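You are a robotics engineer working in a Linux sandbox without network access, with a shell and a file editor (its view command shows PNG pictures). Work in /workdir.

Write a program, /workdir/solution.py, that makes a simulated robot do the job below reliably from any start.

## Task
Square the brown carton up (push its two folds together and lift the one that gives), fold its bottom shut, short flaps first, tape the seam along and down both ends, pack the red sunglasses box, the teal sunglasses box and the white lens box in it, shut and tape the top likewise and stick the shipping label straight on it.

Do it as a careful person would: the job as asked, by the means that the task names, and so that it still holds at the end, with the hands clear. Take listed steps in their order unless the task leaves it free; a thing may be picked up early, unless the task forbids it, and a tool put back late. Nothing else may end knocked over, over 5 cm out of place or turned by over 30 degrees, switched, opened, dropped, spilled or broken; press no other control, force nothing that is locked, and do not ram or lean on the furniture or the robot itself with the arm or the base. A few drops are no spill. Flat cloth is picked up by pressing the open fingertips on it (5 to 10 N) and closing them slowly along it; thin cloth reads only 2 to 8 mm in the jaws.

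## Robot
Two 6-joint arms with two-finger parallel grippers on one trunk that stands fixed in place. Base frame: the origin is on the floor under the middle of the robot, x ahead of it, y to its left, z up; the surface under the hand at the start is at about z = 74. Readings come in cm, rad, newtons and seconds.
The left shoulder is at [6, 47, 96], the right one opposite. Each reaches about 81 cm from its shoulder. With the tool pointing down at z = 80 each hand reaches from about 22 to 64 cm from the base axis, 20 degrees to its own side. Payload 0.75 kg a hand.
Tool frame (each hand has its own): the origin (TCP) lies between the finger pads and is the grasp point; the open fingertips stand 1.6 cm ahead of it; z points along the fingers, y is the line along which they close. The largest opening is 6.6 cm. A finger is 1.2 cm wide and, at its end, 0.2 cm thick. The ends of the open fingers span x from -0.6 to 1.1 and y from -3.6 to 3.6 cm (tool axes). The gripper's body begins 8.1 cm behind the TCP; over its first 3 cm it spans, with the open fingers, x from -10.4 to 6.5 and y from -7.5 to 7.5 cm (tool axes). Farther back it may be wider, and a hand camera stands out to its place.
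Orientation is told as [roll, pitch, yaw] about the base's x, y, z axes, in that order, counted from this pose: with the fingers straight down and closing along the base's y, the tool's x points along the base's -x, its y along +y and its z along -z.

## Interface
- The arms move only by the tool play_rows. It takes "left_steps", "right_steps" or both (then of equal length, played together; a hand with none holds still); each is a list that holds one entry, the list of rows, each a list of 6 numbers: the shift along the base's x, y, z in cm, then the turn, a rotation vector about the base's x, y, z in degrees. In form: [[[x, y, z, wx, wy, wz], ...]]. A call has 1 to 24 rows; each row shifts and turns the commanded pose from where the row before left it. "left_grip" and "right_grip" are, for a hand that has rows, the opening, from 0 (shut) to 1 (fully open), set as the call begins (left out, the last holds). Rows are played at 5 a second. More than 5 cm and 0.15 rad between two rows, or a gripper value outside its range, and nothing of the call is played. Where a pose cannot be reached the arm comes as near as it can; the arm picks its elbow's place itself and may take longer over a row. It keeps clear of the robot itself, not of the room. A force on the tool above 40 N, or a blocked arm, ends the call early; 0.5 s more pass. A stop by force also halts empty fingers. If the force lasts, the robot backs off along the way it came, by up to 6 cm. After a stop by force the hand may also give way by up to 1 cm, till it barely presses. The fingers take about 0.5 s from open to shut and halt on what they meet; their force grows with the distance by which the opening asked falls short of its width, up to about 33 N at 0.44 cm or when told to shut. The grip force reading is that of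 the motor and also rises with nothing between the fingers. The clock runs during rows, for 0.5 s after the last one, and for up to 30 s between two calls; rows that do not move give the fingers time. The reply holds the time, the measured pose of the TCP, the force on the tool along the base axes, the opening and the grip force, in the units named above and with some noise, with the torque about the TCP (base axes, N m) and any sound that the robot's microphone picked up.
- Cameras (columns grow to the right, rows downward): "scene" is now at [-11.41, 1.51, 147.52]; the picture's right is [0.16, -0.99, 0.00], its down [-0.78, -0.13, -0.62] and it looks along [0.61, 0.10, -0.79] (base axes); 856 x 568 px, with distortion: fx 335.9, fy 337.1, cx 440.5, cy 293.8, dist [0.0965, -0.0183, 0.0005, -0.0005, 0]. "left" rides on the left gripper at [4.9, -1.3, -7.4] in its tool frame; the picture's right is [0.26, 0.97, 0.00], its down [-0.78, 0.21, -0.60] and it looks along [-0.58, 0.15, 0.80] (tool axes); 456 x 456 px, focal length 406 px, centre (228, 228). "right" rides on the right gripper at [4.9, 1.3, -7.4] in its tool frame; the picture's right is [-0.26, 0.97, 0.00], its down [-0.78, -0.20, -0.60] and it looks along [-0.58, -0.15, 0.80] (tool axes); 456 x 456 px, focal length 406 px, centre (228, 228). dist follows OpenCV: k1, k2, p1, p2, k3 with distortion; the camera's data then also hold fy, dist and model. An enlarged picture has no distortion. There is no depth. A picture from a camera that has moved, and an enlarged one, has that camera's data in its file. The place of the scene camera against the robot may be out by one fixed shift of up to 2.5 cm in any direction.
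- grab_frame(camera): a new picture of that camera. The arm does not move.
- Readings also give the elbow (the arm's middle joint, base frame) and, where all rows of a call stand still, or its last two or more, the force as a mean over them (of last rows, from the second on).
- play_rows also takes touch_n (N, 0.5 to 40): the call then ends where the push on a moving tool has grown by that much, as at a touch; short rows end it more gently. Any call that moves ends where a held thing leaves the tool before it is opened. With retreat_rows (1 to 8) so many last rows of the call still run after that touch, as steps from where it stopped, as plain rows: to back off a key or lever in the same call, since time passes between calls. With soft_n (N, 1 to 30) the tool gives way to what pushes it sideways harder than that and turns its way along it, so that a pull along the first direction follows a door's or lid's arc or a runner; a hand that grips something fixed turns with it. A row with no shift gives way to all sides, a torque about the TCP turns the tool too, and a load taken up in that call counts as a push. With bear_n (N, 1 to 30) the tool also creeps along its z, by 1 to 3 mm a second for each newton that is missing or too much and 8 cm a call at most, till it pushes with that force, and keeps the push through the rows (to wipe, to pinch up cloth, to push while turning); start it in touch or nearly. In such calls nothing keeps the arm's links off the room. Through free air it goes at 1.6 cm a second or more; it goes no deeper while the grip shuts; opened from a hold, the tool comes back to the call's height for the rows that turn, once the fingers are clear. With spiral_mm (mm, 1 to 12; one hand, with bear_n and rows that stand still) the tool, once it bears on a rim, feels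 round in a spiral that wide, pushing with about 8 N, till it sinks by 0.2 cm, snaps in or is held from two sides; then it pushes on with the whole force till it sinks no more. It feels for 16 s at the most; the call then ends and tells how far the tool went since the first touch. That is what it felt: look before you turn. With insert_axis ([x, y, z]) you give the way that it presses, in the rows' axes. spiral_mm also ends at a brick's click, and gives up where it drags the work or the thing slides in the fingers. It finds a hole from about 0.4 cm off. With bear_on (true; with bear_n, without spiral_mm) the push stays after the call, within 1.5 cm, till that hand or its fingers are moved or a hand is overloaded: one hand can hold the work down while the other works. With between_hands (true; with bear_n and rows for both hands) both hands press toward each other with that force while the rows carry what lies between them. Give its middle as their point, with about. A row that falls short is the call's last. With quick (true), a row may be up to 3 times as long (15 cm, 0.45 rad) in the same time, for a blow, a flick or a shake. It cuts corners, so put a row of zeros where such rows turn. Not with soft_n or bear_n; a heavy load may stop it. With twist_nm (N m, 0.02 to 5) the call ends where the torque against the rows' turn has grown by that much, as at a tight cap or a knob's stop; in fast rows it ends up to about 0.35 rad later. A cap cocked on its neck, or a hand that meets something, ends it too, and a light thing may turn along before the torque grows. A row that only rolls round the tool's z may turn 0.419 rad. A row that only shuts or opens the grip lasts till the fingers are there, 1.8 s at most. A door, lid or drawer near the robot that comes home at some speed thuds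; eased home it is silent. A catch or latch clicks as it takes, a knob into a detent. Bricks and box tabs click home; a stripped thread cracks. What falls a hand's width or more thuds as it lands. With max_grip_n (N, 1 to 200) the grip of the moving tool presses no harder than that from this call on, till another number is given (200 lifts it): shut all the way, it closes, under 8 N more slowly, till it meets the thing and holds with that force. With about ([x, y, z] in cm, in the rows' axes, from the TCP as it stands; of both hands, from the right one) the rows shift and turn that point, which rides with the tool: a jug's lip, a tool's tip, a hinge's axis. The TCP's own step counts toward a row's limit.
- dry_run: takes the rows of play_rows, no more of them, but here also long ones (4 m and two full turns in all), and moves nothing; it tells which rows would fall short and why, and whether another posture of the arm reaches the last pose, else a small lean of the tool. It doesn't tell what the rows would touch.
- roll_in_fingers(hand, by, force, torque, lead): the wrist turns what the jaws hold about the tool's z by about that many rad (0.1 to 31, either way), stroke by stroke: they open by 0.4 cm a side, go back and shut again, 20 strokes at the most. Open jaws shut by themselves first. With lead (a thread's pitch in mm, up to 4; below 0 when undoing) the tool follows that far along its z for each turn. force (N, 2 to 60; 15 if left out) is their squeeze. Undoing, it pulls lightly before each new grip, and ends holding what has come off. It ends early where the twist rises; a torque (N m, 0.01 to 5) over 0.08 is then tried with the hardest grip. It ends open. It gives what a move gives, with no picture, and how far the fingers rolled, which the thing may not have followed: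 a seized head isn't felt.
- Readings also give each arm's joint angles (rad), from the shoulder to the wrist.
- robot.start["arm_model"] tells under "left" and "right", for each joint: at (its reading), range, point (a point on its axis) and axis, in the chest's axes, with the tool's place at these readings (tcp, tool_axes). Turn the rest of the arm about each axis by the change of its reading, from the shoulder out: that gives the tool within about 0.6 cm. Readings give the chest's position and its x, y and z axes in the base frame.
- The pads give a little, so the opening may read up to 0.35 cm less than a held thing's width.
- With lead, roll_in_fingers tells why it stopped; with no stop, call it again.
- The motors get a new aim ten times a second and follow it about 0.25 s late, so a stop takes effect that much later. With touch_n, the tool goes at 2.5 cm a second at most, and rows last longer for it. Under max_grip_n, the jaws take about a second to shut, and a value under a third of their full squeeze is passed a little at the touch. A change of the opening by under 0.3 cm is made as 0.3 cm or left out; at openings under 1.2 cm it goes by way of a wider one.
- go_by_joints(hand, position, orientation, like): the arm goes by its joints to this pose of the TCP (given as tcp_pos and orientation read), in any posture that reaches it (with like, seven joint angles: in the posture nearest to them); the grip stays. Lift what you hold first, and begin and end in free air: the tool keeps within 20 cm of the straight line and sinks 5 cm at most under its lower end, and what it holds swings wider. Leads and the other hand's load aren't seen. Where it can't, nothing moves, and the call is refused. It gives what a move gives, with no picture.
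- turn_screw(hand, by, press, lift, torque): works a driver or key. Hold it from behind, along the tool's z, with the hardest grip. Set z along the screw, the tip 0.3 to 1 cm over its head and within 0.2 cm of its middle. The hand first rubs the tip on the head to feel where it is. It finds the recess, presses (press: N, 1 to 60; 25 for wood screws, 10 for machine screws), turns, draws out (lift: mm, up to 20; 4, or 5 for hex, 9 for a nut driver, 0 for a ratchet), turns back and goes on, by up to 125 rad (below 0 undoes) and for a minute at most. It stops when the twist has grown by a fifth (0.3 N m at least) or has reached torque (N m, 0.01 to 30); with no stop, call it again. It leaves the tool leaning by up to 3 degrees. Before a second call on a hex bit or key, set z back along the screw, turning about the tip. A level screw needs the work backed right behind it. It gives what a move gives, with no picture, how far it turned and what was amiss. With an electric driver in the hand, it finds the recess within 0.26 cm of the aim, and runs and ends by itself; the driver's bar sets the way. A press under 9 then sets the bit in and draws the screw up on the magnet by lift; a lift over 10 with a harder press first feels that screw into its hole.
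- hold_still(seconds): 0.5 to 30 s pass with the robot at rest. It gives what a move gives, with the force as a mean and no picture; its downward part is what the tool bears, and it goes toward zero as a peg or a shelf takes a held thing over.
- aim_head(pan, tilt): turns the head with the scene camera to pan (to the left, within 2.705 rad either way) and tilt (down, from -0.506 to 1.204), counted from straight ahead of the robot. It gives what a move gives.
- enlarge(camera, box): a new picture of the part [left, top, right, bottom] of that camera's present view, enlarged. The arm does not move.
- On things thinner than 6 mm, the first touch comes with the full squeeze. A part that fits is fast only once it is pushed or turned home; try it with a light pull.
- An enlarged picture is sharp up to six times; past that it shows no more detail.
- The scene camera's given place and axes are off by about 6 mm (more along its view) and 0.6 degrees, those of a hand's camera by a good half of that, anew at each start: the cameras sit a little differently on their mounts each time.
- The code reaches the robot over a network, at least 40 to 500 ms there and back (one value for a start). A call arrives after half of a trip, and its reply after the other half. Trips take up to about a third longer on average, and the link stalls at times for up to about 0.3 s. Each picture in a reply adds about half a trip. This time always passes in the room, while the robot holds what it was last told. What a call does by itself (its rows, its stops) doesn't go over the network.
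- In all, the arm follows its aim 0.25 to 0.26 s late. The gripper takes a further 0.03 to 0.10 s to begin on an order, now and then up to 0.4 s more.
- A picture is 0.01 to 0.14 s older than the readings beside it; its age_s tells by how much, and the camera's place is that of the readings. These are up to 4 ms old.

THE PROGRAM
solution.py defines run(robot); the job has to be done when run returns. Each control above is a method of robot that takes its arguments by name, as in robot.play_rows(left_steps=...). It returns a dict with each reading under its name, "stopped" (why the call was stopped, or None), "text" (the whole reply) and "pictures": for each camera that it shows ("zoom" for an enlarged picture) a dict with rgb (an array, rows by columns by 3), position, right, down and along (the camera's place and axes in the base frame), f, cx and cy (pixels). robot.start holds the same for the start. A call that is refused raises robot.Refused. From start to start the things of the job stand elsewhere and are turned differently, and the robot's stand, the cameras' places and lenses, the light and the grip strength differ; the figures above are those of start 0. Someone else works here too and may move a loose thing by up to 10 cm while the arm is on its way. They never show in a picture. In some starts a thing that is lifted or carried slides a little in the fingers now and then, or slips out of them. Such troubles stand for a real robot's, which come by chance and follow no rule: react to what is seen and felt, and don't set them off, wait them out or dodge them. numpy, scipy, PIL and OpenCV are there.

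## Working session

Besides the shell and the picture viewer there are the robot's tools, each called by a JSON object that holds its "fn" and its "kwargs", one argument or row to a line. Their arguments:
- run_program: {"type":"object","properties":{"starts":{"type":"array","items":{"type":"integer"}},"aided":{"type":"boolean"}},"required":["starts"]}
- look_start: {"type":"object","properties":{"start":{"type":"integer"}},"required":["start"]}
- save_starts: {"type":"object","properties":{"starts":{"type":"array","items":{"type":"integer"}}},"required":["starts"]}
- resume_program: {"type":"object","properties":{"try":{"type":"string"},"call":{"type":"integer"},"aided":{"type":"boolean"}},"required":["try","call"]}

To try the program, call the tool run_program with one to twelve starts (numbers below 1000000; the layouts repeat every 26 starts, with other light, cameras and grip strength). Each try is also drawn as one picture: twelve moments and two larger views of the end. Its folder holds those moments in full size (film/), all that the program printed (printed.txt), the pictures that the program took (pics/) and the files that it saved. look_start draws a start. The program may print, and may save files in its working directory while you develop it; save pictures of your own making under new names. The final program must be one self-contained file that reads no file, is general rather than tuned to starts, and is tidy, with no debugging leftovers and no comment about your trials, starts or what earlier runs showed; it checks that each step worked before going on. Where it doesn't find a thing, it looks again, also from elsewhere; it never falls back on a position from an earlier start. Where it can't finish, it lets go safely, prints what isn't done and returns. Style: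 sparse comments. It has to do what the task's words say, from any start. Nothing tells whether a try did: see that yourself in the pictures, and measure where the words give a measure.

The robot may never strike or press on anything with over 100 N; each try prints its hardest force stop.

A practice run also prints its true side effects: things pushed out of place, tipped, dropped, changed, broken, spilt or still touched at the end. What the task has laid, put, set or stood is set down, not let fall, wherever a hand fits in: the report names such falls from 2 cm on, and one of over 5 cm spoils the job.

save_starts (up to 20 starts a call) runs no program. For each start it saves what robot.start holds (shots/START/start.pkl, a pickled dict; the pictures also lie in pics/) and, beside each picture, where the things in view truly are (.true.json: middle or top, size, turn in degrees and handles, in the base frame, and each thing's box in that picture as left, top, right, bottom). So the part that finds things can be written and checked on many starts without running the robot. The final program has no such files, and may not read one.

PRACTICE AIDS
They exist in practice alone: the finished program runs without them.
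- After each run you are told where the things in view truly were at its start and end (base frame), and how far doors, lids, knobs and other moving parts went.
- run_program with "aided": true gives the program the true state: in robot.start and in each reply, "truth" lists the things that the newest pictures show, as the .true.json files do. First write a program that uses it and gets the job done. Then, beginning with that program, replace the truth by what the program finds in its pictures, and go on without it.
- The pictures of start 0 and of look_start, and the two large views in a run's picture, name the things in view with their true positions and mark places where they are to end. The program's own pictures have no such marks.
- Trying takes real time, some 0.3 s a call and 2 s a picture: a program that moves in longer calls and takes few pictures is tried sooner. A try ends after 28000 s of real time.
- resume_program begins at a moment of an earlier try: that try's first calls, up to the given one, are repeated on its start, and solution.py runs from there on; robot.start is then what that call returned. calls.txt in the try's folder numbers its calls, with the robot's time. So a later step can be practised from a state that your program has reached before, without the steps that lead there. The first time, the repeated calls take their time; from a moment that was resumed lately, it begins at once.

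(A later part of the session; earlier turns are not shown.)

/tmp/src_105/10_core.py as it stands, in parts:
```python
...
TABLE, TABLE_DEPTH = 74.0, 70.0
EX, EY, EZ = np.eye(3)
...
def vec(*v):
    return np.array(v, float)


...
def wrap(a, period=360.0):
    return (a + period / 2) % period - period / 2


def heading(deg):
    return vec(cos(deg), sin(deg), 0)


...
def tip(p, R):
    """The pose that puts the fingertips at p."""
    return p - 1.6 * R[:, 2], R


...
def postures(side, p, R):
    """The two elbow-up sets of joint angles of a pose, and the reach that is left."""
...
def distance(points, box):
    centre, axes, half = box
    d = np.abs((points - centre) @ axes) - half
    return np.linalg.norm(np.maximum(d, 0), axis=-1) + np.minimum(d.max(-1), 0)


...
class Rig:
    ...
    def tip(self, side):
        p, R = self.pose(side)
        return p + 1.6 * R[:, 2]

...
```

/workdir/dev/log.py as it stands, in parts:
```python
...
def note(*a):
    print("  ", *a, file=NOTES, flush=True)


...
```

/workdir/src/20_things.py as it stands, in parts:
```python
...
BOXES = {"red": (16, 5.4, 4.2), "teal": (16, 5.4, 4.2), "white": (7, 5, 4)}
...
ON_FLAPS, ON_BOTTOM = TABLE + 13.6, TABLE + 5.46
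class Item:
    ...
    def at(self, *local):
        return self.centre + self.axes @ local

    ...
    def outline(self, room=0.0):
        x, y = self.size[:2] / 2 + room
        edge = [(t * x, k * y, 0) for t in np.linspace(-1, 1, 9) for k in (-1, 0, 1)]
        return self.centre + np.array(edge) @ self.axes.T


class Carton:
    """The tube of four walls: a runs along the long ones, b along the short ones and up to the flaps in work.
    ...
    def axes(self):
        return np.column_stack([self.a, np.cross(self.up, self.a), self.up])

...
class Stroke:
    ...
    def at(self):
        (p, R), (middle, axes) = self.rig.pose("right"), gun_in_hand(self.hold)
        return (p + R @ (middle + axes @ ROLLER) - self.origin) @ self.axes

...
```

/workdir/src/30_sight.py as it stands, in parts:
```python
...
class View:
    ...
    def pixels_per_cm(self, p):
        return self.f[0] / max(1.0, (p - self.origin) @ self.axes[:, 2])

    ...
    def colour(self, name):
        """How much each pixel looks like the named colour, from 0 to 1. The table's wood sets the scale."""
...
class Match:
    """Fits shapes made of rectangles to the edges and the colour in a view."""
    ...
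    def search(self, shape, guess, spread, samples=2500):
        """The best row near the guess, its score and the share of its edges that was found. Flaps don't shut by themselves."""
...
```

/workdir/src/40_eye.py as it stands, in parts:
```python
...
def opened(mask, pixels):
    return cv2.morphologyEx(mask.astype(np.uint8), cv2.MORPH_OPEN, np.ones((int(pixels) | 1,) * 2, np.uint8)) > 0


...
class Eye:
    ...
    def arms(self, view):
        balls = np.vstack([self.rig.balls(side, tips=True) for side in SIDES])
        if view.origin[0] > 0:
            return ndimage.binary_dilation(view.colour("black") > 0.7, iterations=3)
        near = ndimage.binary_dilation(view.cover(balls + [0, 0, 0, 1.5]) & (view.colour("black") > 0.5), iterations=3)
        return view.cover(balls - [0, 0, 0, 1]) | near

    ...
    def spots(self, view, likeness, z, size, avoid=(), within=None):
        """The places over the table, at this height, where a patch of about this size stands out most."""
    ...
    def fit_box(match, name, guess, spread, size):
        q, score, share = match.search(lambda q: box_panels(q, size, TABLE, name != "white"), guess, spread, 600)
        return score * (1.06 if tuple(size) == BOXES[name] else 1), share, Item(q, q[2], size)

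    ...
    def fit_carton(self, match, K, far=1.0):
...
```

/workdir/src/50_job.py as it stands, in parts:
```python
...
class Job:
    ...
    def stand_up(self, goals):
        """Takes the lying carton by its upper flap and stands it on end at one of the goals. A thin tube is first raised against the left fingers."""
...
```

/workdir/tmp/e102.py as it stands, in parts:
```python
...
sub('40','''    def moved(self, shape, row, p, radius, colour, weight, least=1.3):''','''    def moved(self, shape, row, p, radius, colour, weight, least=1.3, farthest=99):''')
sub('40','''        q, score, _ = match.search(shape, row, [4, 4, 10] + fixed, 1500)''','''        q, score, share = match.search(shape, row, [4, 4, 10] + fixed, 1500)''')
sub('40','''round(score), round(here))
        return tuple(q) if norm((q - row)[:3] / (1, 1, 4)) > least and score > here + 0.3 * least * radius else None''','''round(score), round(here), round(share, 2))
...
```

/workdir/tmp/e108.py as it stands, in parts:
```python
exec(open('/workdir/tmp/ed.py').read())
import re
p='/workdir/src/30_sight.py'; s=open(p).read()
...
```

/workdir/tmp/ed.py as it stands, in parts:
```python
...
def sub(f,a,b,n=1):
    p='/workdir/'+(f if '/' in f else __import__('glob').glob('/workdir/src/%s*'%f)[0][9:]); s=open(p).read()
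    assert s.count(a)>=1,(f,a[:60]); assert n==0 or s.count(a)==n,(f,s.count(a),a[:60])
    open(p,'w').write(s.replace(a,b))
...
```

```bash
cd /workdir && sed -n 400,470p src/10_core.py; sed -n 274,300p src/40_eye.py; awk 'length>160{print FILENAME":"FNR": "$0}' src/[0-9]*.py
```

```text
        self.route(side, path, blocks, gap)

    def route(self, side, path, blocks, gap):
        other = self.balls(SIDES[side == "left"])

        def free(q):
            return clearance(self.balls(side, reached(side, q), gap, True), blocks, other)

        for _ in range(3):
            pose = self.pose(side)
            ways = [2.5 * way for way in (0 * EZ, EZ, -pose[1][:, 2])]
            rooms = [clearance(self.balls(side, shifted(pose, 2 * way), None, True), blocks, other) for way in ways]
            if rooms[0] > 1.2 or max(rooms) < rooms[0] + 0.5:
                break
            self.nudge(side, ways[int(np.argmax(rooms))], speed=8)
        now = self.joints(side)
        room, goal = roomiest(side, path)
        for q in postures(side, *path[0])[0]:
            if q[4] * now[4] > 0 and margin(side, path, q)[0] >= min(room, 20):
                goal = q
        gap = self.gap(side) if gap is None else gap
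        if gap < self.gap(side) - 0.3 or gap > self.gap(side) + 0.3 and free(now) > 1:
            self.grip(side, gap)

        def length(a, b):
            return np.abs((b - a) * [1.6, 1.6, 1.4, 1, 1, 0.8]).max() + 1e-6

        def rooms_along(route):
            for a, b in zip([now] + route, route):
                t = 0.0
                while t < 1:
                    room = free(a + t * (b - a))
                    yield room
                    t += np.clip(1.5 * room, 2, 7) / length(a, b)

        def raised(q, yaw, reach):
            return np.r_[yaw, postures(side, SHOULDER[side] + vec(reach, 0, 12), DOWN)[0][0][1:3], q[3:]]

        def lifted(q, height):
            p, R = reached(side, q)
            both, spare = postures(side, p + height * EZ, R)
            return min((q + wrap(c - q) for c in both), key=lambda c: np.abs(c - q).sum())

        routes = [[goal]] if goal[4] * now[4] > 0 else []
        for height in (4, 8) if routes else ():
            route = [lifted(now, height), lifted(goal, height), goal]
            routes += [route] * all((LIMITS[:, 0] + 3 < q).all() and (q < LIMITS[:, 1] - 3).all() for q in route)
        for reach in (42, 34, 26):
            up, down = raised(now, now[0], reach), raised(goal, goal[0], reach)
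            if goal[4] * now[4] > 0:
                routes += [[down, goal], [up, goal], [up, down, goal]]
            routes += [[up, raised(now, now[0] / 3, reach), raised(goal, now[0] / 3, reach), down, goal]]
        needed = min(3.0, free(now) - 0.3, free(goal) - 0.3)
        dice, fixed, score, best = np.random.default_rng(0), len(routes), min(needed, 0), None
        for i in range(fixed + 200):
            if i >= fixed:
                via = np.linspace(now, goal, 5)[1:4:2] + dice.normal(size=(2, 6)) * (14, 12, 12, 25, 12, 25)
                routes.append([*np.clip(via, LIMITS[:, 0] + 8, LIMITS[:, 1] - 8), goal])
            least = needed
            for room in rooms_along(routes[i]):
                least = min(least, room)
                if least < score:
                    break
            else:
                score, best = least, routes[i]
            if best and (score >= needed or i >= fixed - 1 and score > 1):
                break
        if not best:
            raise NoWay("no free way for the %s arm" % side)
        route, poses = best, []
        pace = dict(speed=10, turning=20) if len(self.load[side]) else dict(speed=24, turning=42)
    def carton(self, K, others=()):
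        """The carton near where it is expected; else anywhere, and also as it may be after a mishap if that fits much better."""
        view = self.zoom(K.middle, 27)
        score, share, seen = self.fit_carton(Match(view, K.middle, "brown", 0.08, self.arms(view)), K)
        note("carton", round(score), round(share, 2))
        if share < 0.6 or norm(seen.middle - K.middle) > 8:
            view = self.zoom(vec(42, -10, TABLE + 6), 38, 0.7)
            match = Match(view, K.middle, "brown", 0.08, self.arms(view))
            fits = [self.fit_carton(match, other, 2.5) for other in (seen, *others)]
            note("wide", [(round(f[0]), round(f[1], 2)) for f in fits])
            score, share, seen = max(fits, key=lambda f: f[0] * (1.25 if f is fits[0] else 1))
        if share < 0.4:
            raise Trouble("the carton isn't to be seen")
        return seen

    def moved(self, shape, row, p, radius, colour, weight, least=1.3, farthest=99):
        """The new row of a shape that is clearly seen somewhere else than where it was, else None."""
        view, fixed = self.zoom(p, radius), [0] * (len(row) - 3)
        match = Match(view, p, colour, weight, self.arms(view))
        q, score, share = match.search(shape, row, [4, 4, 10] + fixed, 1500)
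        here = match.search(shape, row, [0.2, 0.2, 0.5] + fixed, 30)[1]
        note("moved?", colour, (q - row)[:3], round(score), round(here), round(share, 2))
        clear = score > max(here, 0) + 0.3 * least * radius and norm((q - row)[:2]) < farthest
        return tuple(q) if clear and norm((q - row)[:3] / (1, 1, 4)) > least else None

    def carton_moved(self, K, least=1.3):
        return self.moved(self.shape(K), self.row(K), K.middle, 27, "brown", 0.08, least)
src/40_eye.py:233:             fits = [self.fit_box(match, name, (p[0], p[1], 0), (x / 10, x / 10, 60), BOXES[name]) for p in self.spots(view, likeness, TABLE + 3.5, (x + y) / 2.5, avoid)]
src/40_eye.py:237:                 fits = [self.fit_box(fine, name, (*item.centre[:2], item.yaw), (0.6, 0.6, 8), size) for size in [(x, y, z), (x, z, y)] + [(y, z, x), (z, y, x)] * (x < 10)]
src/40_eye.py:248:         seen = {name: view.at(opened(view.colour(colour) > 0.5, view.pixels_per_cm(K.middle) * 0.6), grid) for name, colour in zip(BOXES, ("red", "teal", "pale"))}
src/50_job.py:296:             room, elbowroom = (min(distance(points, b).min() for b in fixed) for points in (np.vstack([w.outline() for w in way]), goal.centre + hands @ goal.axes.T))
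src/50_job.py:337:                 yield lean / 50 + abs(yaw) / 300 - y / 16, [tip(start + 7 * EZ, R), tip(start, R), tip(end, Q @ R), tip(end + 7 * EZ, Q @ R)], (y, yaw, lean, roll)
src/50_job.py:363:                     options.append((cost + more / 60, [tip(stop + 8 * EZ, R), tip(stop, R), late], (yaw, lean, roll, round(slope(R, a), 2), round(leading(R, a), 2))))
src/70_label.py:43:         """Shows the label to the scene camera; one that has slipped still hangs on a finger by its glue. Gives the hand's turn and the fingertips' place on it."""
src/80_run.py:111:             self.stand_up([Carton(vec(max(38, self.near + 13), y, ON_FLAPS), heading(yaw), corner=45) for y, yaw in ((-5, -62), (-7, -50), (-2, -76), (-5, -76))])
src/80_run.py:269:         return [("find the hands in the camera's view", self.calibrate, 2), ("make room for the work", self.prepare, 16), ("square the carton up", self.stand, 8),
```

```bash
cd /workdir && cat > tmp/e1.py <<'EOF'
exec(open('/workdir/tmp/ed.py').read())
sub('10',"""            both, spare = postures(side, p + height * EZ, R)
            return min((q + wrap(c - q) for c in both), key=lambda c: np.abs(c - q).sum())""","""            return min((q + wrap(c - q) for c in postures(side, p + height * EZ, R)[0]), key=lambda c: np.abs(c - q).sum())""")
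sub('40',"""        score, share, seen = self.fit_carton(Match(view, K.middle, "brown", 0.08, self.arms(view)), K)
        note("carton", round(score), round(share, 2))""","""        _, share, seen = self.fit_carton(Match(view, K.middle, "brown", 0.08, self.arms(view)), K)
        note("carton", round(share, 2))""")
sub('40',"""            score, share, seen = max(fits, key=lambda f: f[0] * (1.25 if f is fits[0] else 1))""","""            _, share, seen = max(fits, key=lambda f: f[0] * (1.25 if f is fits[0] else 1))""")
sub('40',"""        q, score, share = match.search(shape, row, [4, 4, 10] + fixed, 1500)""","""        q, score, _ = match.search(shape, row, [4, 4, 10] + fixed, 1500)""")
sub('40',"""round(score), round(here), round(share, 2))""","""round(score), round(here))""")
sub('40',"""            fits = [self.fit_box(match, name, (p[0], p[1], 0), (x / 10, x / 10, 60), BOXES[name]) for p in self.spots(view, likeness, TABLE + 3.5, (x + y) / 2.5, avoid)]""","""            places = self.spots(view, likeness, TABLE + 3.5, (x + y) / 2.5, avoid)
            fits = [self.fit_box(match, name, (p[0], p[1], 0), (x / 10, x / 10, 60), BOXES[name]) for p in places]""")
sub('40',"""                fits = [self.fit_box(fine, name, (*item.centre[:2], item.yaw), (0.6, 0.6, 8), size) for size in [(x, y, z), (x, z, y)] + [(y, z, x), (z, y, x)] * (x < 10)]""","""                sizes = [(x, y, z), (x, z, y)] + [(y, z, x), (z, y, x)] * (x < 10)
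                fits = [self.fit_box(fine, name, (*item.centre[:2], item.yaw), (0.6, 0.6, 8), size) for size in sizes]""")
sub('40',"""        seen = {name: view.at(opened(view.colour(colour) > 0.5, view.pixels_per_cm(K.middle) * 0.6), grid) for name, colour in zip(BOXES, ("red", "teal", "pale"))}""","""        grain = view.pixels_per_cm(K.middle) * 0.6
        seen = {name: view.at(opened(view.colour(colour) > 0.5, grain), grid) for name, colour in zip(BOXES, ("red", "teal", "pale"))}""")
sub('50',"""            room, elbowroom = (min(distance(points, b).min() for b in fixed) for points in (np.vstack([w.outline() for w in way]), goal.centre + hands @ goal.axes.T))""","""            swept, grasps = np.vstack([w.outline() for w in way]), goal.centre + hands @ goal.axes.T
            room, elbowroom = (min(distance(points, b).min() for b in fixed) for points in (swept, grasps))""")
sub('50',"""                yield lean / 50 + abs(yaw) / 300 - y / 16, [tip(start + 7 * EZ, R), tip(start, R), tip(end, Q @ R), tip(end + 7 * EZ, Q @ R)], (y, yaw, lean, roll)""","""                path = [tip(start + 7 * EZ, R), tip(start, R), tip(end, Q @ R), tip(end + 7 * EZ, Q @ R)]
                yield lean / 50 + abs(yaw) / 300 - y / 16, path, (y, yaw, lean, roll)""")
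sub('70','''"""Shows the label to the scene camera; one that has slipped still hangs on a finger by its glue. Gives the hand's turn and the fingertips' place on it."""''','''"""Shows the label to the scene camera; one that has slipped still hangs on a finger by its glue.
        Gives the hand's turn and the fingertips' place on it."""''')
sub('80',"""            self.stand_up([Carton(vec(max(38, self.near + 13), y, ON_FLAPS), heading(yaw), corner=45) for y, yaw in ((-5, -62), (-7, -50), (-2, -76), (-5, -76))])""","""            x = max(38, self.near + 13)
            self.stand_up([Carton(vec(x, y, ON_FLAPS), heading(yaw), corner=45) for y, yaw in ((-5, -62), (-7, -50), (-2, -76), (-5, -76))])""")
EOF
python3 tmp/e1.py; sed -n 326,385p src/50_job.py; sed -n 255,295p src/80_run.py; grep -n "swept\|grasps\|places\|sizes\|grain" src/40_eye.py src/50_job.py
```

```text
                    if hinders:
                        return True

    def shift_flat(self, goal):
        """Drags the flat carton along the table under the open fingertips of both hands."""
        K, rig = self.carton, self.rig
        flat, Q = Item(K.middle, K.yaw, FLAT), turn(EZ, goal.yaw - K.yaw)

        def options(side):
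            for y, yaw, lean, roll in product((0, -8), range(-60, 61, 30), (0, 15, 30, 45), (0, 180)):
                R = leaning(azimuth(K.middle - SHOULDER[side]) + yaw, lean, roll)
                start, end = (place.at(-16.5 if side == "left" else 10, y, 0.4) for place in (flat, goal))
                path = [tip(start + 7 * EZ, R), tip(start, R), tip(end, Q @ R), tip(end + 7 * EZ, Q @ R)]
                yield lean / 50 + abs(yaw) / 300 - y / 16, path, (y, yaw, lean, roll)

        plan = self.pair(options, self.around("carton"), 6.0)
        paths = {s: plan[s][0] for s in SIDES}
        self.approach(paths, 6.0)
        rig.move({s: shifted(paths[s][1], 1.5 * EZ) for s in SIDES}, speed=8)
        for s in SIDES:
            rig.touch(s, -4 * EZ)
        lag = {s: rig.pose(s)[0] - paths[s][1][0] - 1.4 * EZ for s in SIDES}
        rig.move({s: shifted(paths[s][2], lag[s]) for s in SIDES}, speed=5, turning=12)
        rig.move({s: shifted(rig.aim[s], level(paths[s][2][0] + lag[s] - rig.pose(s)[0], 0)) for s in SIDES}, speed=3)
        rig.move({s: shifted(rig.aim[s], 7 * EZ) for s in SIDES})

    def open_up(self):
        """Pushes the folds together and lifts the right one. The height of that push has to be right within millimetres."""
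        K, rig = self.carton, self.rig
        a, foot = K.a, K.foot + 2.5 * K.up
        stop, start, crease = foot - 13.2 * a, foot + 31.4 * a, foot + 12 * a + 0.4 * EZ
        upright = Carton.lying(K.foot - a, K.yaw, 84).blocks()
        options = []
        for yaw, lean, roll in product(range(-60, 61, 20), (18, 25, 32, 39, 46), range(0, 360, 15)):
            R = leaning(K.yaw + yaw, lean, roll)
            cost = 6 * max(0, abs(slope(R, a) + 0.15) - 0.08) + 8 * max(0, leading(R, a) - 0.22) + abs(yaw) / 200
            for more in (0, 10, 20):
                late = tip(stop, turn(K.up, -more) @ R)
                if cost < 2.5 and clearance(arm_balls("left", *late), upright) > -0.3:
                    options.append((cost + more / 60, [tip(stop + 8 * EZ, R), tip(stop, R), late], (yaw, lean, roll, round(slope(R, a), 2), round(leading(R, a), 2))))
                    break
        left, _ = self.plan("left", options, self.around("carton"))

        def lifting(t):
            R = leaning(K.yaw + 180, np.interp(t, [15, 50, 80], [23, 45, 52]))
            return tip(crease + np.interp(t, [10, 45], [14.3, 15.3]) * (cos(t) * a + sin(t) * EZ), R)

        R = lifting(0)[1]
        self.approach({"right": [tip(start + 9 * EZ, R), tip(start, R), lifting(50), lifting(85)], "left": left}, 0)
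        rig.move({"left": shifted(left[1], 2 * EZ), "right": tip(start + 2.5 * EZ, R)}, speed=8)
        ground = [rig.touch(side, -5 * EZ) for side in SIDES]
        if any(p is None or abs(p[2] - TABLE) > 2 for p in ground):
            raise Trouble("no table beside the carton")
        self.eye.calibrate(*SIDES)
        if K.corner > 24:
            return rig.nudge("right", 6 * a + 10 * EZ, speed=8)
        floor, lift, heights = rig.tip("right")[2], 0.1, [0.33, 0.43, 0.25, 0.38]

        def lag():
            return (rig.pose("right")[0] - rig.aim["right"][0]) @ a
            try:
                mark(self, step.__name__)
                if step():
                    return
            except (Trouble, self.rig.robot.Refused) as trouble:
                print("%s: %s" % (step.__name__, trouble))
                note("TROUBLE", self.rig.robot.n, trouble)
                troubles, self.cramped = troubles + 1, isinstance(trouble, NoWay)
                with suppress(Trouble, self.rig.robot.Refused):
                    self.let_go()
                if troubles > 6:
                    raise
        raise Trouble("it doesn't come right")

    def steps(self):
        return [("find the hands in the camera's view", self.calibrate, 2), ("make room for the work", self.prepare, 16), ("square the carton up", self.stand, 8),
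                ("fold the bottom shut", self.shut, 14), ("tape the bottom", self.tape, 14), ("put the tape gun back", self.tidy, 7),
                ("turn the carton over", self.turn_over, 10), ("pack the boxes", self.fill, 14),
                ("fold the top shut", self.shut, 14), ("tape the top", self.tape, 14), ("put the tape gun back", self.tidy, 7),
                ("stick the label on", self.stick, 6)]

    def work(self):
        """Does the steps in their order, and gives what isn't done. Only the gun's return can be left for later."""
        steps, failed = self.steps(), {}
        for i, (what, step, rounds) in enumerate(steps):
            try:
                self.persist(step, rounds)
                failed.pop(what, None)
            except (Trouble, self.rig.robot.Refused) as trouble:
                failed[what] = "%s (%s)" % (what, trouble)
                if step != self.tidy:
                    failed.update({later: later for later, _, _ in steps[i + 1:]})
                    break
        with suppress(Trouble, self.rig.robot.Refused):
            self.let_go()
        return self.undone + list(failed.values())
src/40_eye.py:103:        def end(lines, places, least):
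src/40_eye.py:104:            step = np.median(np.clip(lines[:, :-4] - lines[:, 4:], -0.1, 0.1), axis=0) * (places[2:-2] > least)
src/40_eye.py:105:            return places[2 + int(np.argmax(ndimage.gaussian_filter1d(step, 2)))]
src/40_eye.py:112:        """The places over the table, at this height, where a patch of about this size stands out most."""
src/40_eye.py:114:        places = np.stack(np.meshgrid(xs, ys, [z], indexing="ij"), -1)[:, :, 0]
src/40_eye.py:115:        seen = view.at(likeness, places).astype(np.float32)
src/40_eye.py:117:            seen *= distance(places, box) > 0
src/40_eye.py:119:            seen *= distance(places, within) < 0
src/40_eye.py:122:        return [places[i, j] for i, j in sorted(tops, key=lambda t: -peaks[tuple(t)])[:8]]
src/40_eye.py:233:            places = self.spots(view, likeness, TABLE + 3.5, (x + y) / 2.5, avoid)
src/40_eye.py:234:            fits = [self.fit_box(match, name, (p[0], p[1], 0), (x / 10, x / 10, 60), BOXES[name]) for p in places]
src/40_eye.py:238:                sizes = [(x, y, z), (x, z, y)] + [(y, z, x), (z, y, x)] * (x < 10)
src/40_eye.py:239:                fits = [self.fit_box(fine, name, (*item.centre[:2], item.yaw), (0.6, 0.6, 8), size) for size in sizes]
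src/40_eye.py:250:        grain = view.pixels_per_cm(K.middle) * 0.6
src/40_eye.py:251:        seen = {name: view.at(opened(view.colour(colour) > 0.5, grain), grid) for name, colour in zip(BOXES, ("red", "teal", "pale"))}
src/50_job.py:59:    def packing_places(self):
src/50_job.py:197:        for room, place in product((1.2, 0.6, None), self.packing_places()):
src/50_job.py:204:    def spare_places(self, name, zones, reach):
src/50_job.py:205:        """Free places on the table for a box, the best first."""
src/50_job.py:220:        for side, (cost, grasp) in product(SIDES, item.grasps(skew=True)):
src/50_job.py:226:            for cost, spot in self.spare_places(name, zones * final, 57 if final else min(66, far - 5))[::3]:
src/50_job.py:261:        for (cost, grasp), flip in product(item.grasps(), (0, 180)):
src/50_job.py:296:            swept, grasps = np.vstack([w.outline() for w in way]), goal.centre + hands @ goal.axes.T
src/50_job.py:297:            room, elbowroom = (min(distance(points, b).min() for b in fixed) for points in (swept, grasps))
```

```bash
cd /workdir && sed -n 228,246p src/10_core.py; grep -n -A16 "def plan\b\|def pair\b" src/50_job.py; grep -n "self.plan(\|self.pair(\|choose(\|options.append\|yield " src/[5-8]*.py | cut -c1-220
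```

```text
        if least < floor:
            return least
        other = None if others is None else others[min(i, len(others) - 1)]
        least = min(least, clearance(arm_balls(side, p, R, gap), blocks, other))
    return least if least < floor else min(least, roomiest(side, path)[0] / 10)


def choose(side, options, blocks, gap=0.0, others=None):
    """Of the options (cost, path, anything), the one whose merit exceeds its cost most; its merit comes first."""
    best, score = None, -np.inf
    for option in sorted(options, key=lambda o: o[0]):
        if 2.0 - option[0] <= score:
            break
        m = merit(side, option[1], blocks, gap, others, score + option[0])
        if m - option[0] - 3 * (m < 0) > score:
            best, score = (m, *option[1:]), m - option[0] - 3 * (m < 0)
    return best


48:    def plan(self, side, options, blocks, gap=0.0, others=None):
49-        best = choose(side, options, blocks, gap, others)
50-        if best is None or best[0] < 0:
51-            raise NoPlan("the %s arm finds no way to work there" % side)
52-        note("plan", side, round(best[0], 2), best[-1] if isinstance(best[-1], tuple) else "")
53-        return best[1] if len(best) == 2 else best[1:]
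54-
55-    def station(self, height):
56-        """Where the carton stands to be shut and taped."""
57-        return Carton(vec(max(PLACE[0], self.near + 11), PLACE[1], height), heading(SEAM))
58-
59-    def packing_places(self):
60-        """Where the left hand reaches into the carton, the best first."""
61-        for far, ahead, yaw in ((55.5, 0, -60), (57.5, 0, -45), (57.5, 0, -80), (55.5, 4, -60), (57.5, 4, -45), (59.5, 0, -45), (59.5, 0, -60), (59.5, 4, -45)):
62-            x = max(33, self.near + 11) + ahead
63-            yield Carton(vec(x, 47 - np.sqrt(far ** 2 - (x - 6) ** 2), ON_BOTTOM), heading(yaw))
64-
--
486:    def pair(self, options, blocks, gap):
487-        """Paths for both hands that keep clear of each other; options gives those of one hand."""
488-        plans = []
489-        for first, second in (SIDES, SIDES[::-1]):
490-            one = choose(first, options(first), blocks, gap)
491-            two = choose(second, options(second), blocks, gap, [arm_balls(first, *pose, gap) for pose in one[1]])
492-            plans.append((min(one[0], two[0]), {first: one[1:], second: two[1:]}))
493-            if plans[-1][0] > 0.8:
494-                break
495-        room, plan = max(plans, key=lambda p: p[0])
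496-        note("pair", round(room, 2), [plan[s][-1] for s in SIDES])
497-        if room < -0.3:
498-            raise NoPlan("the arms find no way to work together there")
499-        return plan
500-
501-    def square(self, goal):
502-        """Takes the open tube by its short flaps, bends its corners past square if it is still thin, and sets it down square."""
src/50_job.py:49:        best = choose(side, options, blocks, gap, others)
src/50_job.py:63:            yield Carton(vec(x, 47 - np.sqrt(far ** 2 - (x - 6) ** 2), ON_BOTTOM), heading(yaw))
src/50_job.py:99:            options.append((3 * tilt, [(target - far * R[:, 2] - R @ sight.T @ lens, R @ sight.T)]))
src/50_job.py:100:        self.enter(side, self.plan(side, options, self.around(), OPEN), OPEN)
src/50_job.py:105:        yield self.eye.scene()
src/50_job.py:108:                yield self.peek(side, p, far=40)
src/50_job.py:266:                options.append((cost / 2 - 3 * min(room, 0.8), inside, grasp, (round(room, 1), grasp[1][:, 2].round(2), flip)))
src/50_job.py:267:        path, grasp, _ = self.plan("left", options, self.around(name, "carton"), OPEN)
src/50_job.py:339:                yield lean / 50 + abs(yaw) / 300 - y / 16, path, (y, yaw, lean, roll)
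src/50_job.py:341:        plan = self.pair(options, self.around("carton"), 6.0)
src/50_job.py:365:                    options.append((cost + more / 60, [tip(stop + 8 * EZ, R), tip(stop, R), late], (yaw, lean, roll, round(slope(R, a), 2), round(leading(R, a), 2))))
src/50_job.py:367:        left, _ = self.plan("left", options, self.around("carton"))
src/50_job.py:454:            options.append((cost, path, goal, (dip, aside, k, along, round(body, 1), goal.middle, goal.yaw)))
src/50_job.py:455:        path, goal, _ = self.plan("right", options, self.around("carton"), OPEN)
src/50_job.py:490:            one = choose(first, options(first), blocks, gap)
src/50_job.py:491:            two = choose(second, options(second), blocks, gap, [arm_balls(first, *pose, gap) for pose in one[1]])
src/50_job.py:525:                yield lean / 16 + abs(aside) / 60, [shifted(astride, 6 * EZ), astride] + path + [backed(path[-1], 5.5)], (lean, aside, q)
src/50_job.py:527:        plan = self.pair(options, self.around("carton"), 4.0)
src/50_job.py:561:                yield abs(aside) / 100 + abs(lean - 20) / 30, [shifted(ready, 5.5 * EZ), ready, pose(45), pose(end)], pose, (lean, aside, q)
src/50_job.py:563:        plan = self.pair(options, blocks, gap)
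src/50_job.py:585:                    yield abs(aside) / 60 + abs(lean - 17) / 30 + abs(along) / 5, [shifted(path[0], 4 * EZ - u)] + path, (lean, aside, roll, along)
src/50_job.py:587:        plan = self.pair(options, blocks, 0.0)
src/50_job.py:613:                yield abs(aside - 45) / 50 - room, [backed(path[0], 7)] + path + [backed(path[-1], 7)], (aside, along, q, round(room, 1))
src/50_job.py:621:            yield abs(aside) / 15 + abs(lean - 24) / 20, [shifted(down, 14 * EZ - 2 * m * K.b), shifted(down, 8 * EZ - 0.3 * m * K.b), down]
src/50_job.py:629:                room, wedge = choose(other, self.wedges(m), fixed, OPEN)
src/50_job.py:631:            pinch = choose(side, self.pinches(side, m), fixed, 3.0, away)
src/50_job.py:670:                yield abs(aside) / 80 + abs(lean - 30) / 30, [shifted(path[0], 6 * EZ - u)] + path, (lean, aside, roll)
src/50_job.py:672:        plan = self.pair(options, self.around("carton"), 0.0)
src/60_tape.py:9:            options.append((abs(twist) / 25, [shifted(at, z * EZ) for z in (15, 9, 0)]))
src/60_tape.py:10:        path = self.plan("right", options, self.around("gun"), 4.6)
src/60_tape.py:63:                options.append((cost, path + [backed(path[-1], 8)], name))
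src/60_tape.py:64:        path, name = self.plan("right", options, blocks, 5.0)
src/60_tape.py:82:                options.append((cost, path + [shifted(path[-1], -16 * unit(level(path[-1][1][:, 2], 0)))], (share, yaw, k, roll, rise, q)))
src/60_tape.py:83:        self.lead_gun(self.plan("right", options, blocks, 5.0)[0])
src/60_tape.py:109:            options.append((lean / 60 + (x - 7) / 6, [tip(stroke.place(x, 0, z), R) for z in (9, 3, 0)]))
src/60_tape.py:110:        hold = self.plan("left", options, self.around("carton"), OPEN, [gun])
src/60_tape.py:134:            options.append((lean / 80 + abs(aside) / 60, [tip(stroke.place(x, -6.3, z), R) for z in (6.5, 0)]))
src/60_tape.py:135:        return self.plan("left", options, self.around("carton"), 4.0, [gun])
src/60_tape.py:207:                yield cost, ready + path + [shifted(path[-1], -4.5 * turn(EZ, yaw) @ u)], u, (first, swing, q)
src/60_tape.py:209:        plan = self.pair(options, self.around("carton"), OPEN)
src/70_label.py:15:            options.append((abs(lean - 20) / 60 + abs(aside) / 20, [tip(goal.at(x, 0, z), R) for x, z in ((4, 7), (2.5, 0), (-4.5, 0))]))
src/70_label.py:16:        return self.plan("right", options, self.around("carton"), 4.0, others)
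src/70_label.py:30:        path, self.label_hold, _ = self.plan("left", options, self.around(), 3.0)
src/70_label.py:53:            options.append((turning / 60 + crowding, [pose], yaw))
src/70_label.py:54:        path, yaw = self.plan("left", options, self.around())
src/80_run.py:56:                options.append((norm(level(p - about, 0)) / 15 + max(0, 6 - room) / 2, [tip(p + 10 * EZ, R), tip(p, R)]))
src/80_run.py:57:        path = self.plan(side, options, things)
```

```bash
cd /workdir && sed -n 256,270p src/50_job.py; echo ...; sed -n 440,458p src/50_job.py; echo ...; sed -n 501,680p src/50_job.py
```

```text
        floor = level(K.middle, TABLE + 2 * K.BOARD + half[2] * cos(tilt) + half[1] * sin(tilt)) + 10.9 * sin(tilt) * side
        far, low = K.LONG - half[0], 1.5 if lane else 5.5
        stations = [(2 if lane else 0, 20.5), (far - 2, low), (far + 0.5, low), (far + 0.5, 0)]
        inner = K.blocks() + [block(level(K.middle - 4 * a, TABLE), K.axes, (16, 17, 10))] * (lane == 0)
        options = []
        for (cost, grasp), flip in product(item.grasps(), (0, 180)):
            A = turn(np.cross(side, EZ), tilt) @ turn(EZ, azimuth(a) + flip)
            inside = [(floor + d * way + z * EZ + A @ grasp[0], A @ grasp[1]) for d, z in stations]
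            room = min(clearance(arm_balls("left", *pose, OPEN), inner) for pose in between([shifted(pose, -0.5 * way) for pose in inside]))
            if room > -0.8 and merit("left", [item.held(grasp, 7), item.held(grasp)], self.around(name), OPEN, floor=0.3) > 0.3:
                options.append((cost / 2 - 3 * min(room, 0.8), inside, grasp, (round(room, 1), grasp[1][:, 2].round(2), flip)))
        path, grasp, _ = self.plan("left", options, self.around(name, "carton"), OPEN)
        self.take(name, "left", grasp)
        self.enter("left", path)
        self.lowered.add(name)
...
                crease = Carton.lying(foot, K.yaw, t).on_flap("long", 1, 0, 0, along) + (rise - 0.2) * EZ
                return crease + out * (cos(dip) * n + sin(dip) * EZ), turn(a, -dip) @ flat

            grip, R = K.on_flap("long", 1, 0, out, along) - 0.2 * EZ, turn(a, -dip) @ flat
            grip[2] = max(grip[2], TABLE + 1.2 - 1.6 * R[2, 2] + 3.6 * abs(R[2, 1]) + 0.55 * abs(R[2, 0]))
            stood = goal.on_flap("long", 1, 0, out, along), goal.axes @ K.axes.T @ flat
            raising = [held(36, (dip + 16) / 2), held(50, 16), held(65, 12, 0.5), held(84, 12, 1)] if thin else [held(K.corner, dip)]
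            lifted = shifted(raising[-1], 5 * EZ + 8 * thin * a)
            drift = 0.3 * (stood[0] - lifted[0])
            swung = level(lifted[0] + drift - thin * (drift @ a) * a, high), turn(a, -50) @ flat
            path = [(grip + 4.6 * n + 7 * EZ, R), (grip + 4.6 * n, R), (grip, R), held(K.corner, dip), *raising,
                    lifted, swung, (level(stood[0], high), stood[1]), shifted(stood, 2.5 * EZ), stood]
            body = clearance(arm_balls("right", *path[1], OPEN)[6:], K.blocks())
            cost = dip / 16 + abs(aside) / 120 + along / 15 + goals.index(goal) / 4 + 2 * max(0, 0.6 - body) + crowded[goals.index(goal)]
            options.append((cost, path, goal, (dip, aside, k, along, round(body, 1), goal.middle, goal.yaw)))
        path, goal, _ = self.plan("right", options, self.around("carton"), OPEN)
        self.approach({"right": path}, OPEN)
        rig.move({"right": path[1]}, speed=7)
        rig.settle("right", path[1][0])
...
    def square(self, goal):
        """Takes the open tube by its short flaps, bends its corners past square if it is still thin, and sets it down square."""
        K, rig, flaps = self.carton, self.rig, self.ends("short")
        yaw, over, error = K.yaw + wrap(goal.yaw - K.yaw, 180), K.corner < 72, np.clip(K.corner - 90, -12, 12)
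        error *= not over and abs(error) > 4

        def stage(t, corner, lift):
            middle = level(K.middle + t * (goal.middle - K.middle), K.middle[2] + lift)
            return Carton(middle, heading(K.yaw + t * (yaw - K.yaw)), EZ, corner)

        high = 5 if norm(level(goal.middle - K.middle, 0)) + abs(yaw - K.yaw) / 5 > 3 or over else 1.5
        stages = [stage(0, K.corner, 0), stage(0, K.corner, high)]
        if over:
            stages += [stage(0, c, high) for c in np.linspace(K.corner, 134, 6)[1:]] + [stage(0.2, 110, high)]
        stages += [stage(t, 90 - error, high) for t in (0.5, 1)] + [stage(1, 90 - error, 0)]

        def options(side):
            for lean, aside, q in product((0, 8, 16), range(-40, 41, 10), (1, -1)):
                path = []
                for C in stages:
                    _, u, half = C.hinge(*flaps[side])
                    R = tool(sin(lean) * u - cos(lean) * EZ + np.tan(np.radians(aside)) * unit(half), q * (cos(lean) * u + sin(lean) * EZ))
                    path.append((C.on_flap(*flaps[side], -lean, 6.9) + 0.18 * u, R))
                astride = tip(K.on_flap(*flaps[side], K.flaps[flaps[side]], 5.3) + 0.4 * K.hinge(*flaps[side])[1], path[0][1])
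                yield lean / 16 + abs(aside) / 60, [shifted(astride, 6 * EZ), astride] + path + [backed(path[-1], 5.5)], (lean, aside, q)

        plan = self.pair(options, self.around("carton"), 4.0)
        paths = {s: plan[s][0] for s in SIDES}
        self.approach(paths, 5.0)
        rig.move({s: paths[s][1] for s in SIDES}, speed=5)
        for s in SIDES:
            rig.settle(s, paths[s][1][0])
        self.pinch({s: shifted(paths[s][2], rig.aim[s][0] - paths[s][1][0]) for s in SIDES})
        if over:
            rig.move({s: paths[s][3:9] for s in SIDES}, speed=8, turning=25)
            rig.wait(10)
            self.eye.show("over")
        rig.move({s: paths[s][9 if over else 3:-2] for s in SIDES}, speed=8, turning=25)
        self.eye.show("carried")
        rig.move({s: paths[s][-2] for s in SIDES}, speed=4)
        self.eye.show("down")
        rig.move({s: rig.aim[s] for s in SIDES}, gaps=dict.fromkeys(SIDES, 4.5))
        rig.move({s: paths[s][-1] for s in SIDES})
        self.carton = stage(1, 90, 0)

    def fold(self):
        """Folds the short flaps against each other with the outer fingers' pads, so that the carton stays put."""
        K, rig, flaps, end, gap = self.carton, self.rig, self.ends("short"), 80, 5.0
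        blocks = self.around("carton") + [K.flap(*f, t) for f, t in K.flaps.items() if f[0] == "long"]

        def options(side):
            flap = flaps[side]
            _, u, half = K.hinge(*flap)
            for lean, aside, q in product((10, 20, 30), range(-50, 51, 10), (1, -1)):
                R = tool(-EZ + np.tan(np.radians(lean)) * u + np.tan(np.radians(aside)) * unit(half), q * u)

                def pose(t, gap=gap, back=0.0, R=R, q=q):
                    return tip(K.on_flap(*flap, t, 6.3) - back * u + gap / 2 * q * R[:, 1], R)

                ready = pose(K.flaps[flap], OPEN, 2.2)
                yield abs(aside) / 100 + abs(lean - 20) / 30, [shifted(ready, 5.5 * EZ), ready, pose(45), pose(end)], pose, (lean, aside, q)

        plan = self.pair(options, blocks, gap)
        pose, start = {s: plan[s][1] for s in SIDES}, {s: K.flaps[flaps[s]] for s in SIDES}
        self.approach({s: plan[s][0] for s in SIDES}, OPEN)
        rig.move({s: plan[s][0][1] for s in SIDES}, speed=6)
        rig.move({s: shifted(pose[s](start[s], back=0.3), 0.4 * EZ) for s in SIDES}, speed=3, gaps=dict.fromkeys(SIDES, gap))
        rig.move({s: [pose[s](t) for t in np.linspace(start[s], end, 10)[1:]] for s in SIDES}, speed=3)
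        rig.wait(5)
        rig.move({s: [pose[s](60), pose[s](35, back=1), shifted(pose[s](10, back=1), 4 * EZ)] for s in SIDES}, speed=6)
        self.expect("short", 48)

    def tuck(self, end):
        """Bends both short flaps far into the carton, so that they stay nearly shut."""
        K, rig, flaps = self.carton, self.rig, self.ends("short")
        blocks = self.around("carton") + [K.flap(*f, t) for f, t in K.flaps.items() if f[0] == "long"]

        def options(side):
            flap = flaps[side]
            _, u, half = K.hinge(*flap)
            for lean, aside, roll in product((10, 17, 24), range(-20, 21, 10), range(0, 360, 15)):
                R = tool(-EZ + np.tan(np.radians(lean)) * u + np.tan(np.radians(aside)) * unit(half), half) @ turn(EZ, roll)
                for along in (-2, 0, 2):
                    path = [tip(K.on_flap(*flap, t, 5.6, along), R) for t in (K.flaps[flap], 75, 95, 115, end)]
                    yield abs(aside) / 60 + abs(lean - 17) / 30 + abs(along) / 5, [shifted(path[0], 4 * EZ - u)] + path, (lean, aside, roll, along)

        plan = self.pair(options, blocks, 0.0)
        paths = {s: plan[s][0] for s in SIDES}
        self.approach(paths, 0)
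        rig.move({s: paths[s][1:] for s in SIDES}, speed=4)
        self.eye.show("tucked")
        for s in SIDES:
            rig.settle(s, paths[s][-1][0])
        rig.wait(12)
        self.eye.show("held")
        rig.move({s: paths[s][-2::-1] + [backed(paths[s][0], 4)] for s in SIDES}, speed=7)
        self.expect("short", 76)
        self.done.append("tuck")

    def pinches(self, side, m):
        """Ways to pinch a long flap near the end that falls to this hand, and to bend it in and back."""
        K = self.carton
        k, u = self.ends("short")[side][1], K.hinge("long", m)[1]
        blocks = [K.flap("long", -m, K.flaps["long", -m]), block(K.middle, K.axes, (24, 17, 9))]
        for aside, along, q in product(range(20, 71, 10), (7, 9), (1, -1)):
            path, room = [], 1.5
            for t in np.maximum((0, 14, 28, 40, 56, 72, 56, 40), K.flaps["long", m]):
                normal = cos(t) * u - sin(t) * EZ
                z = -cos(aside) * (sin(t) * u + cos(t) * EZ) - sin(aside) * k * K.a
                path.append((K.on_flap("long", m, t, 6.6, k * (along + sin(aside))) + 0.18 * normal, tool(z, q * normal)))
                room = min(room, clearance(arm_balls(side, *path[-1], 1.0), blocks))
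            if room > 0:
                yield abs(aside - 45) / 50 - room, [backed(path[0], 7)] + path + [backed(path[-1], 7)], (aside, along, q, round(room, 1))

    def wedges(self, m):
        """Ways to put the open fingers between the short flaps, clear of the long flap that is to be bent."""
        K = self.carton
        for (lean, across), aside in product(((15, 1.8), (22, 2.5), (30, 3.6)), (-10, 0, 10)):
            R = tool(sin(lean) * m * K.b - cos(lean) * EZ + sin(aside) * K.a, K.a)
            down = tip(K.top + across * m * K.b - 3.3 * EZ, R if R[:, 0] @ K.b * m < 0 else R @ turn(EZ, 180))
            yield abs(aside) / 15 + abs(lean - 24) / 20, [shifted(down, 14 * EZ - 2 * m * K.b), shifted(down, 8 * EZ - 0.3 * m * K.b), down]

    def bend_long(self, which, wedged):
        """Bends one of the long flaps in. The first would jam on the short flaps if the other hand did not wedge them down."""
        rig, fixed, plans = self.rig, self.around("carton"), []
        for (side, other), m in product((SIDES, SIDES[::-1]), which):
            room, wedge, away = 2.0, None, [arm_balls(other, *REST[other])]
            if wedged:
                room, wedge = choose(other, self.wedges(m), fixed, OPEN)
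                away = [np.vstack([arm_balls(other, *pose, OPEN) for pose in wedge])] * 5 + away
            pinch = choose(side, self.pinches(side, m), fixed, 3.0, away)
            if pinch:
                note(side, m, round(room, 2), round(pinch[0], 2), pinch[2])
                plans.append((min(room, pinch[0]) + min(pinch[2][3], 1), side, other, m, wedge, pinch[1]))
        if not plans or max(p[0] for p in plans) < 0:
            raise NoWay("no hand can take a long flap")
        _, side, other, m, wedge, pinch = max(plans, key=lambda p: p[0])
        self.enter(other, wedge or [REST[other]], OPEN)
        self.approach({side: pinch}, 5.0)
        rig.move({side: pinch[1]}, speed=5)
        rig.settle(side, pinch[1][0])
        self.pinch({side: rig.aim[side]})
        if wedged:
            rig.move({other: wedge[1:]}, speed=5)
            rig.settle(other, wedge[2][0])
        rig.move({side: [shifted(pose, -0.4 * EZ) for pose in pinch[2:5]]}, speed=4, turning=15)
        self.eye.show("started")
        if wedged:
            rig.move({other: wedge[1::-1]}, speed=8)
            self.rest(other)
        rig.move({side: [shifted(pose, -0.4 * EZ) for pose in pinch[5:7]]}, speed=4, turning=15)
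        rig.wait(10)
        self.carton.flaps["long", m] = 39.0
        self.expect("short", 85)
        rig.move({side: pinch[7:9]}, speed=5, turning=20)
        rig.grip(side, 2.5)
        rig.move({side: pinch[9]})

    def press_long(self):
        """Presses both long flaps shut for a while, after which one hand can hold them."""
        K, rig, flaps = self.carton, self.rig, self.ends("long")
        near = -np.sign(K.a[0]) * K.a * np.clip(K.hinge(*flaps["left"])[0][0] - 43, 0, 4)

        def options(side):
            flap = flaps[side]
            _, u, half = K.hinge(*flap)
            for lean, aside, roll in product((10, 20, 30, 40), range(-40, 41, 20), range(0, 360, 30)):
                R = tool(-EZ + np.tan(np.radians(lean)) * u + np.tan(np.radians(aside)) * unit(half), half) @ turn(EZ, roll)
                path = [tip(K.on_flap(*flap, t, 6.2) + near, R) for t in (min(30, K.flaps[flap]), 55, 72, 90)]
                yield abs(aside) / 80 + abs(lean - 30) / 30, [shifted(path[0], 6 * EZ - u)] + path, (lean, aside, roll)

        plan = self.pair(options, self.around("carton"), 0.0)
        paths = {s: plan[s][0] for s in SIDES}
        self.approach(paths, 0)
        rig.move({s: paths[s][1:-1] + [shifted(paths[s][-1], -1.5 * EZ)] for s in SIDES}, speed=4)
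        self.eye.show("pressed")
        rig.wait(12)
        rig.move({s: paths[s][-2::-1] for s in SIDES}, speed=7)
        K.flaps.update({flap: 53.0 for flap in flaps.values()})
        self.done.append("press")
```

```bash
cd /workdir && sed -n 66,86p src/60_tape.py; echo ...; sed -n 186,245p src/60_tape.py; echo ...; sed -n 18,58p src/70_label.py
```

```text
            self.done.append(name)

    def flip_gun(self, home):
        """Raises the handle of a gun that lies on its hub, and rolls it on its head past the edge, so that it sinks onto the other side.

        The handle then lies on the hand, which has to back out beyond its end."""
        gun, blocks, options = self.items["gun"], self.around("gun"), []
        for share, yaw, k, roll, rise in product((0, 0.7), range(-90, 91, 30), (1, -1), (25, 38, 50), (-12, -22, -32)):
            way = [resting_gun(gun.centre + s * share * (home.centre - gun.centre), gun.yaw + s * yaw, k * (180 + t * (roll - 180)), t * rise)
                   for s, t in ((0, 0), (0.5, 0.25), (0.9, 0.5), (1, 0.75), (1, 1))]
            room = min(distance(g.centre + GUN_BALLS[:, :3] @ g.axes.T, b).min() for g in way[2:] for b in blocks) - 3
            for q in (1, -1) if room > 0 else ():
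                taken, held = ((GUN_GRIP * (1, 1, -1), gun.axes.T @ tool(sin(lean) * gun.axes[:, 0] - cos(lean) * EZ, q * gun.axes[:, 1])) for lean in (37, 47))
                path = [shifted(gun.held(taken, z), -3.2 * gun.axes[:, 0]) for z in (9, 0)] + [gun.held(taken)]
                path += [g.held(held, z) for g, z in zip(way, (4, 4, 2.5, 1, 0.5))]
                cost = 1 - share + abs(yaw) / 150 + 6 * (1 - way[-1].axes[2, 2]) + max(0, 3 - room) / 2
                options.append((cost, path + [shifted(path[-1], -16 * unit(level(path[-1][1][:, 2], 0)))], (share, yaw, k, roll, rise, q)))
        self.lead_gun(self.plan("right", options, blocks, 5.0)[0])

    def lead_gun(self, path):
        """Comes down beside the handle, goes on along it to the third pose, grips there and leads the gun through the rest."""
...
        return top, ends

    # ------------------------------------------------------------ moving the shut carton

    def clasp(self, steps, swings):
        """Takes the carton by its ends, between two finger pads, and carries it through the steps.

        Each gives the point between the pads, the carton's turn about the upright and the part of the hands' roll."""
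        K, rig, ends = self.carton, self.rig, self.ends("short")
        axis = np.cross(EZ, K.b * np.sign(K.b[0]))

        def options(side):
            _, u, _ = K.hinge(*ends[side])
            for first, swing, q in product(range(-60, 16, 15), swings, (1, -1)):
                R = tool(sin(50) * u - cos(50) * EZ, q * (cos(50) * u + sin(50) * EZ))
                path = []
                for p, yaw, part in steps:
                    S = turn(EZ, yaw) @ turn(axis, first + part * swing) @ R
                    path.append(tip(p - 12.36 * turn(EZ, yaw) @ u + OPEN / 2 * q * S[:, 1], S))
                cost = (swings[0] - swing) / 50 + abs(first + 0.4 * swings[0]) / 100
                ready = [shifted(path[0], 4 * EZ - 5.5 * u), shifted(path[0], -2.5 * u)]
                yield cost, ready + path + [shifted(path[-1], -4.5 * turn(EZ, yaw) @ u)], u, (first, swing, q)

        plan = self.pair(options, self.around("carton"), OPEN)
        paths, inward = ({s: plan[s][i] for s in SIDES} for i in (0, 1))
        self.approach(paths, OPEN)
        rig.move({s: paths[s][1] for s in SIDES}, speed=6)
        for s in SIDES:
            rig.settle(s, paths[s][1][0])
        spans = []
        while len(spans) < 3 or spans[-3] - spans[-1] > 0.5 or spans[-1] > 2.5:
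            if spans and spans[-1] < 5 and min(-rig.force(s) @ inward[s] for s in SIDES) > 19:
                break
            if len(spans) > 10:
                raise Trouble("the carton isn't between the hands")
            rig.move({s: shifted(rig.aim[s], (0.5 if spans else 1.5) * inward[s]) for s in SIDES}, speed=3)
            spans.append(sum((paths[s][2][0] - rig.pose(s)[0]) @ inward[s] for s in SIDES))
        lag = {s: rig.aim[s][0] - paths[s][2][0] for s in SIDES}
        for i, (_, yaw, _) in enumerate(steps[1:] + steps[-1:]):
            rig.move({s: shifted(paths[s][3 + i], turn(EZ, yaw) @ lag[s]) for s in SIDES}, speed=4, turning=15)
            self.eye.show("clasp %d" % i, K.middle, 24)
        rig.move({s: [shifted(rig.aim[s], z * EZ - 3 * turn(EZ, steps[-1][1]) @ inward[s]) for z in (3, 7)] for s in SIDES})

    def shift(self, goal):
        K = self.carton
        start, end, yaw = K.top - 3 * EZ, goal.top - 3 * EZ, wrap(goal.yaw - K.yaw, 180)
        self.clasp([(start, 0, 0), (start + 2.5 * EZ, 0, 0), (end + 2.5 * EZ, yaw, 0), (end, yaw, 0)], (0,))
        self.carton = Carton(goal.middle, heading(K.yaw + yaw), EZ, K.corner, K.flaps)

    def tip_over(self, place, yaw):
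        """Lifts the carton by a top corner of each end and rolls it onto its side, where it then lies at about this place and turn."""
        K = self.carton
        twist, back = wrap(yaw - K.yaw, 180), K.b * np.sign(K.b[0])
        away = turn(EZ, twist) @ back
        axis, edge = np.cross(EZ, away), level(place, TABLE) - 9.6 * away
        start = K.top - 6.3 * back - 2.3 * EZ
        over = [edge + turn(axis, t - 90) @ (16.8 * away + 15.2 * EZ) for t in (32, 45, 60, 76, 90)]
        steps = [(start, 0, 0), (start + 4 * EZ, 0, 0.25), (level((start + over[0]) / 2, over[0][2] + 1.5), twist / 2, 0.6), (over[0] + 1.5 * EZ, twist, 1)]
        self.clasp(steps + [(p, twist, 1) for p in over[1:]], (75, 60, 45, 30))
        self.carton = Carton.lying(edge + 13.6 * away, azimuth(away) - 90, 90, True)
...
    def take_label(self):
        """Pinches the label's free end and draws it off the feeder. A hand's camera tells its distance best, the scene camera its turn."""
        rig, goal = self.rig, self.label_place()
        near = self.eye.sheet(self.peek("left", self.label.centre, far=26), self.label.centre, self.label.yaw) or self.label
        label = Item(near.centre, self.label.yaw, LABEL)
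        grip, way = level(label.at(LABEL_BITE - LABEL[0] / 2, 0, 0), LABEL_HEIGHT), label.axes[:, 0]
        options = []
        for aside, q, dip in product(range(-45, 46, 15), (1, -1), (18, 25)):
            hold = tool(heading(aside), q * EZ)
            path = [tip(grip - back * way + up * EZ, label.axes @ turn(EY, dip) @ hold) for back, up in ((5, 8), (4, 0), (0, 0), (4, 3), (8, 10))]
            laying = merit("left", [tip(goal.at(-4.4, 0, z), goal.axes @ turn(EY, 30) @ hold) for z in (14, 0)], self.around("carton"), 3.0)
            options += [(abs(aside) / 30 + dip / 50 - min(laying, 1), path, hold, (aside, q, dip))] * int(laying > 0)
        path, self.label_hold, _ = self.plan("left", options, self.around(), 3.0)
        self.enter("left", path, 3.5)
        rig.move({"left": path[1]}, speed=6)
        rig.settle("left", path[1][0])
        rig.nudge("left", 4 * way, speed=4)
        rig.settle("left", path[2][0])
        rig.grip("left", 0, max_grip_n=200)
        self.eye.show("pinched", grip, 9)
        with suppress(Slipped):
            rig.move({"left": path[3]}, speed=3)
        rig.move({"left": path[4]}, speed=3)

    def label_in_hand(self):
        """Shows the label to the scene camera; one that has slipped still hangs on a finger by its glue.
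        Gives the hand's turn and the fingertips' place on it."""
        rig, view, options = self.rig, self.eye.scene(), []
        rig.grip("left", 0, max_grip_n=200)
        rig.load["left"] = LABEL_BALLS
        for x, y, yaw in product((38, 43), (8, 15, 22), range(-95, 0, 15)):
            pose = tip(vec(x, y, 93), turn(EZ, yaw) @ turn(EY, -8) @ self.label_hold)
            turning = min(np.abs(q - rig.joints("left")).max() for q in postures("left", *pose)[0])
            behind = view.on_plane(view.project(vec(x, y, 93) + 4 * heading(yaw)), LABEL_HEIGHT)
            crowding = max(0, 2 - clearance(rig.balls("left", pose), self.around())) + max(0, 13 - norm(behind - self.label.centre)) / 4
            options.append((turning / 60 + crowding, [pose], yaw))
        path, yaw = self.plan("left", options, self.around())
        self.enter("left", path, 0)
        rig.wait(1)
        yaw = azimuth(rig.pose("left")[1] @ self.label_hold[0])
        seen = self.eye.label_held(yaw)
```

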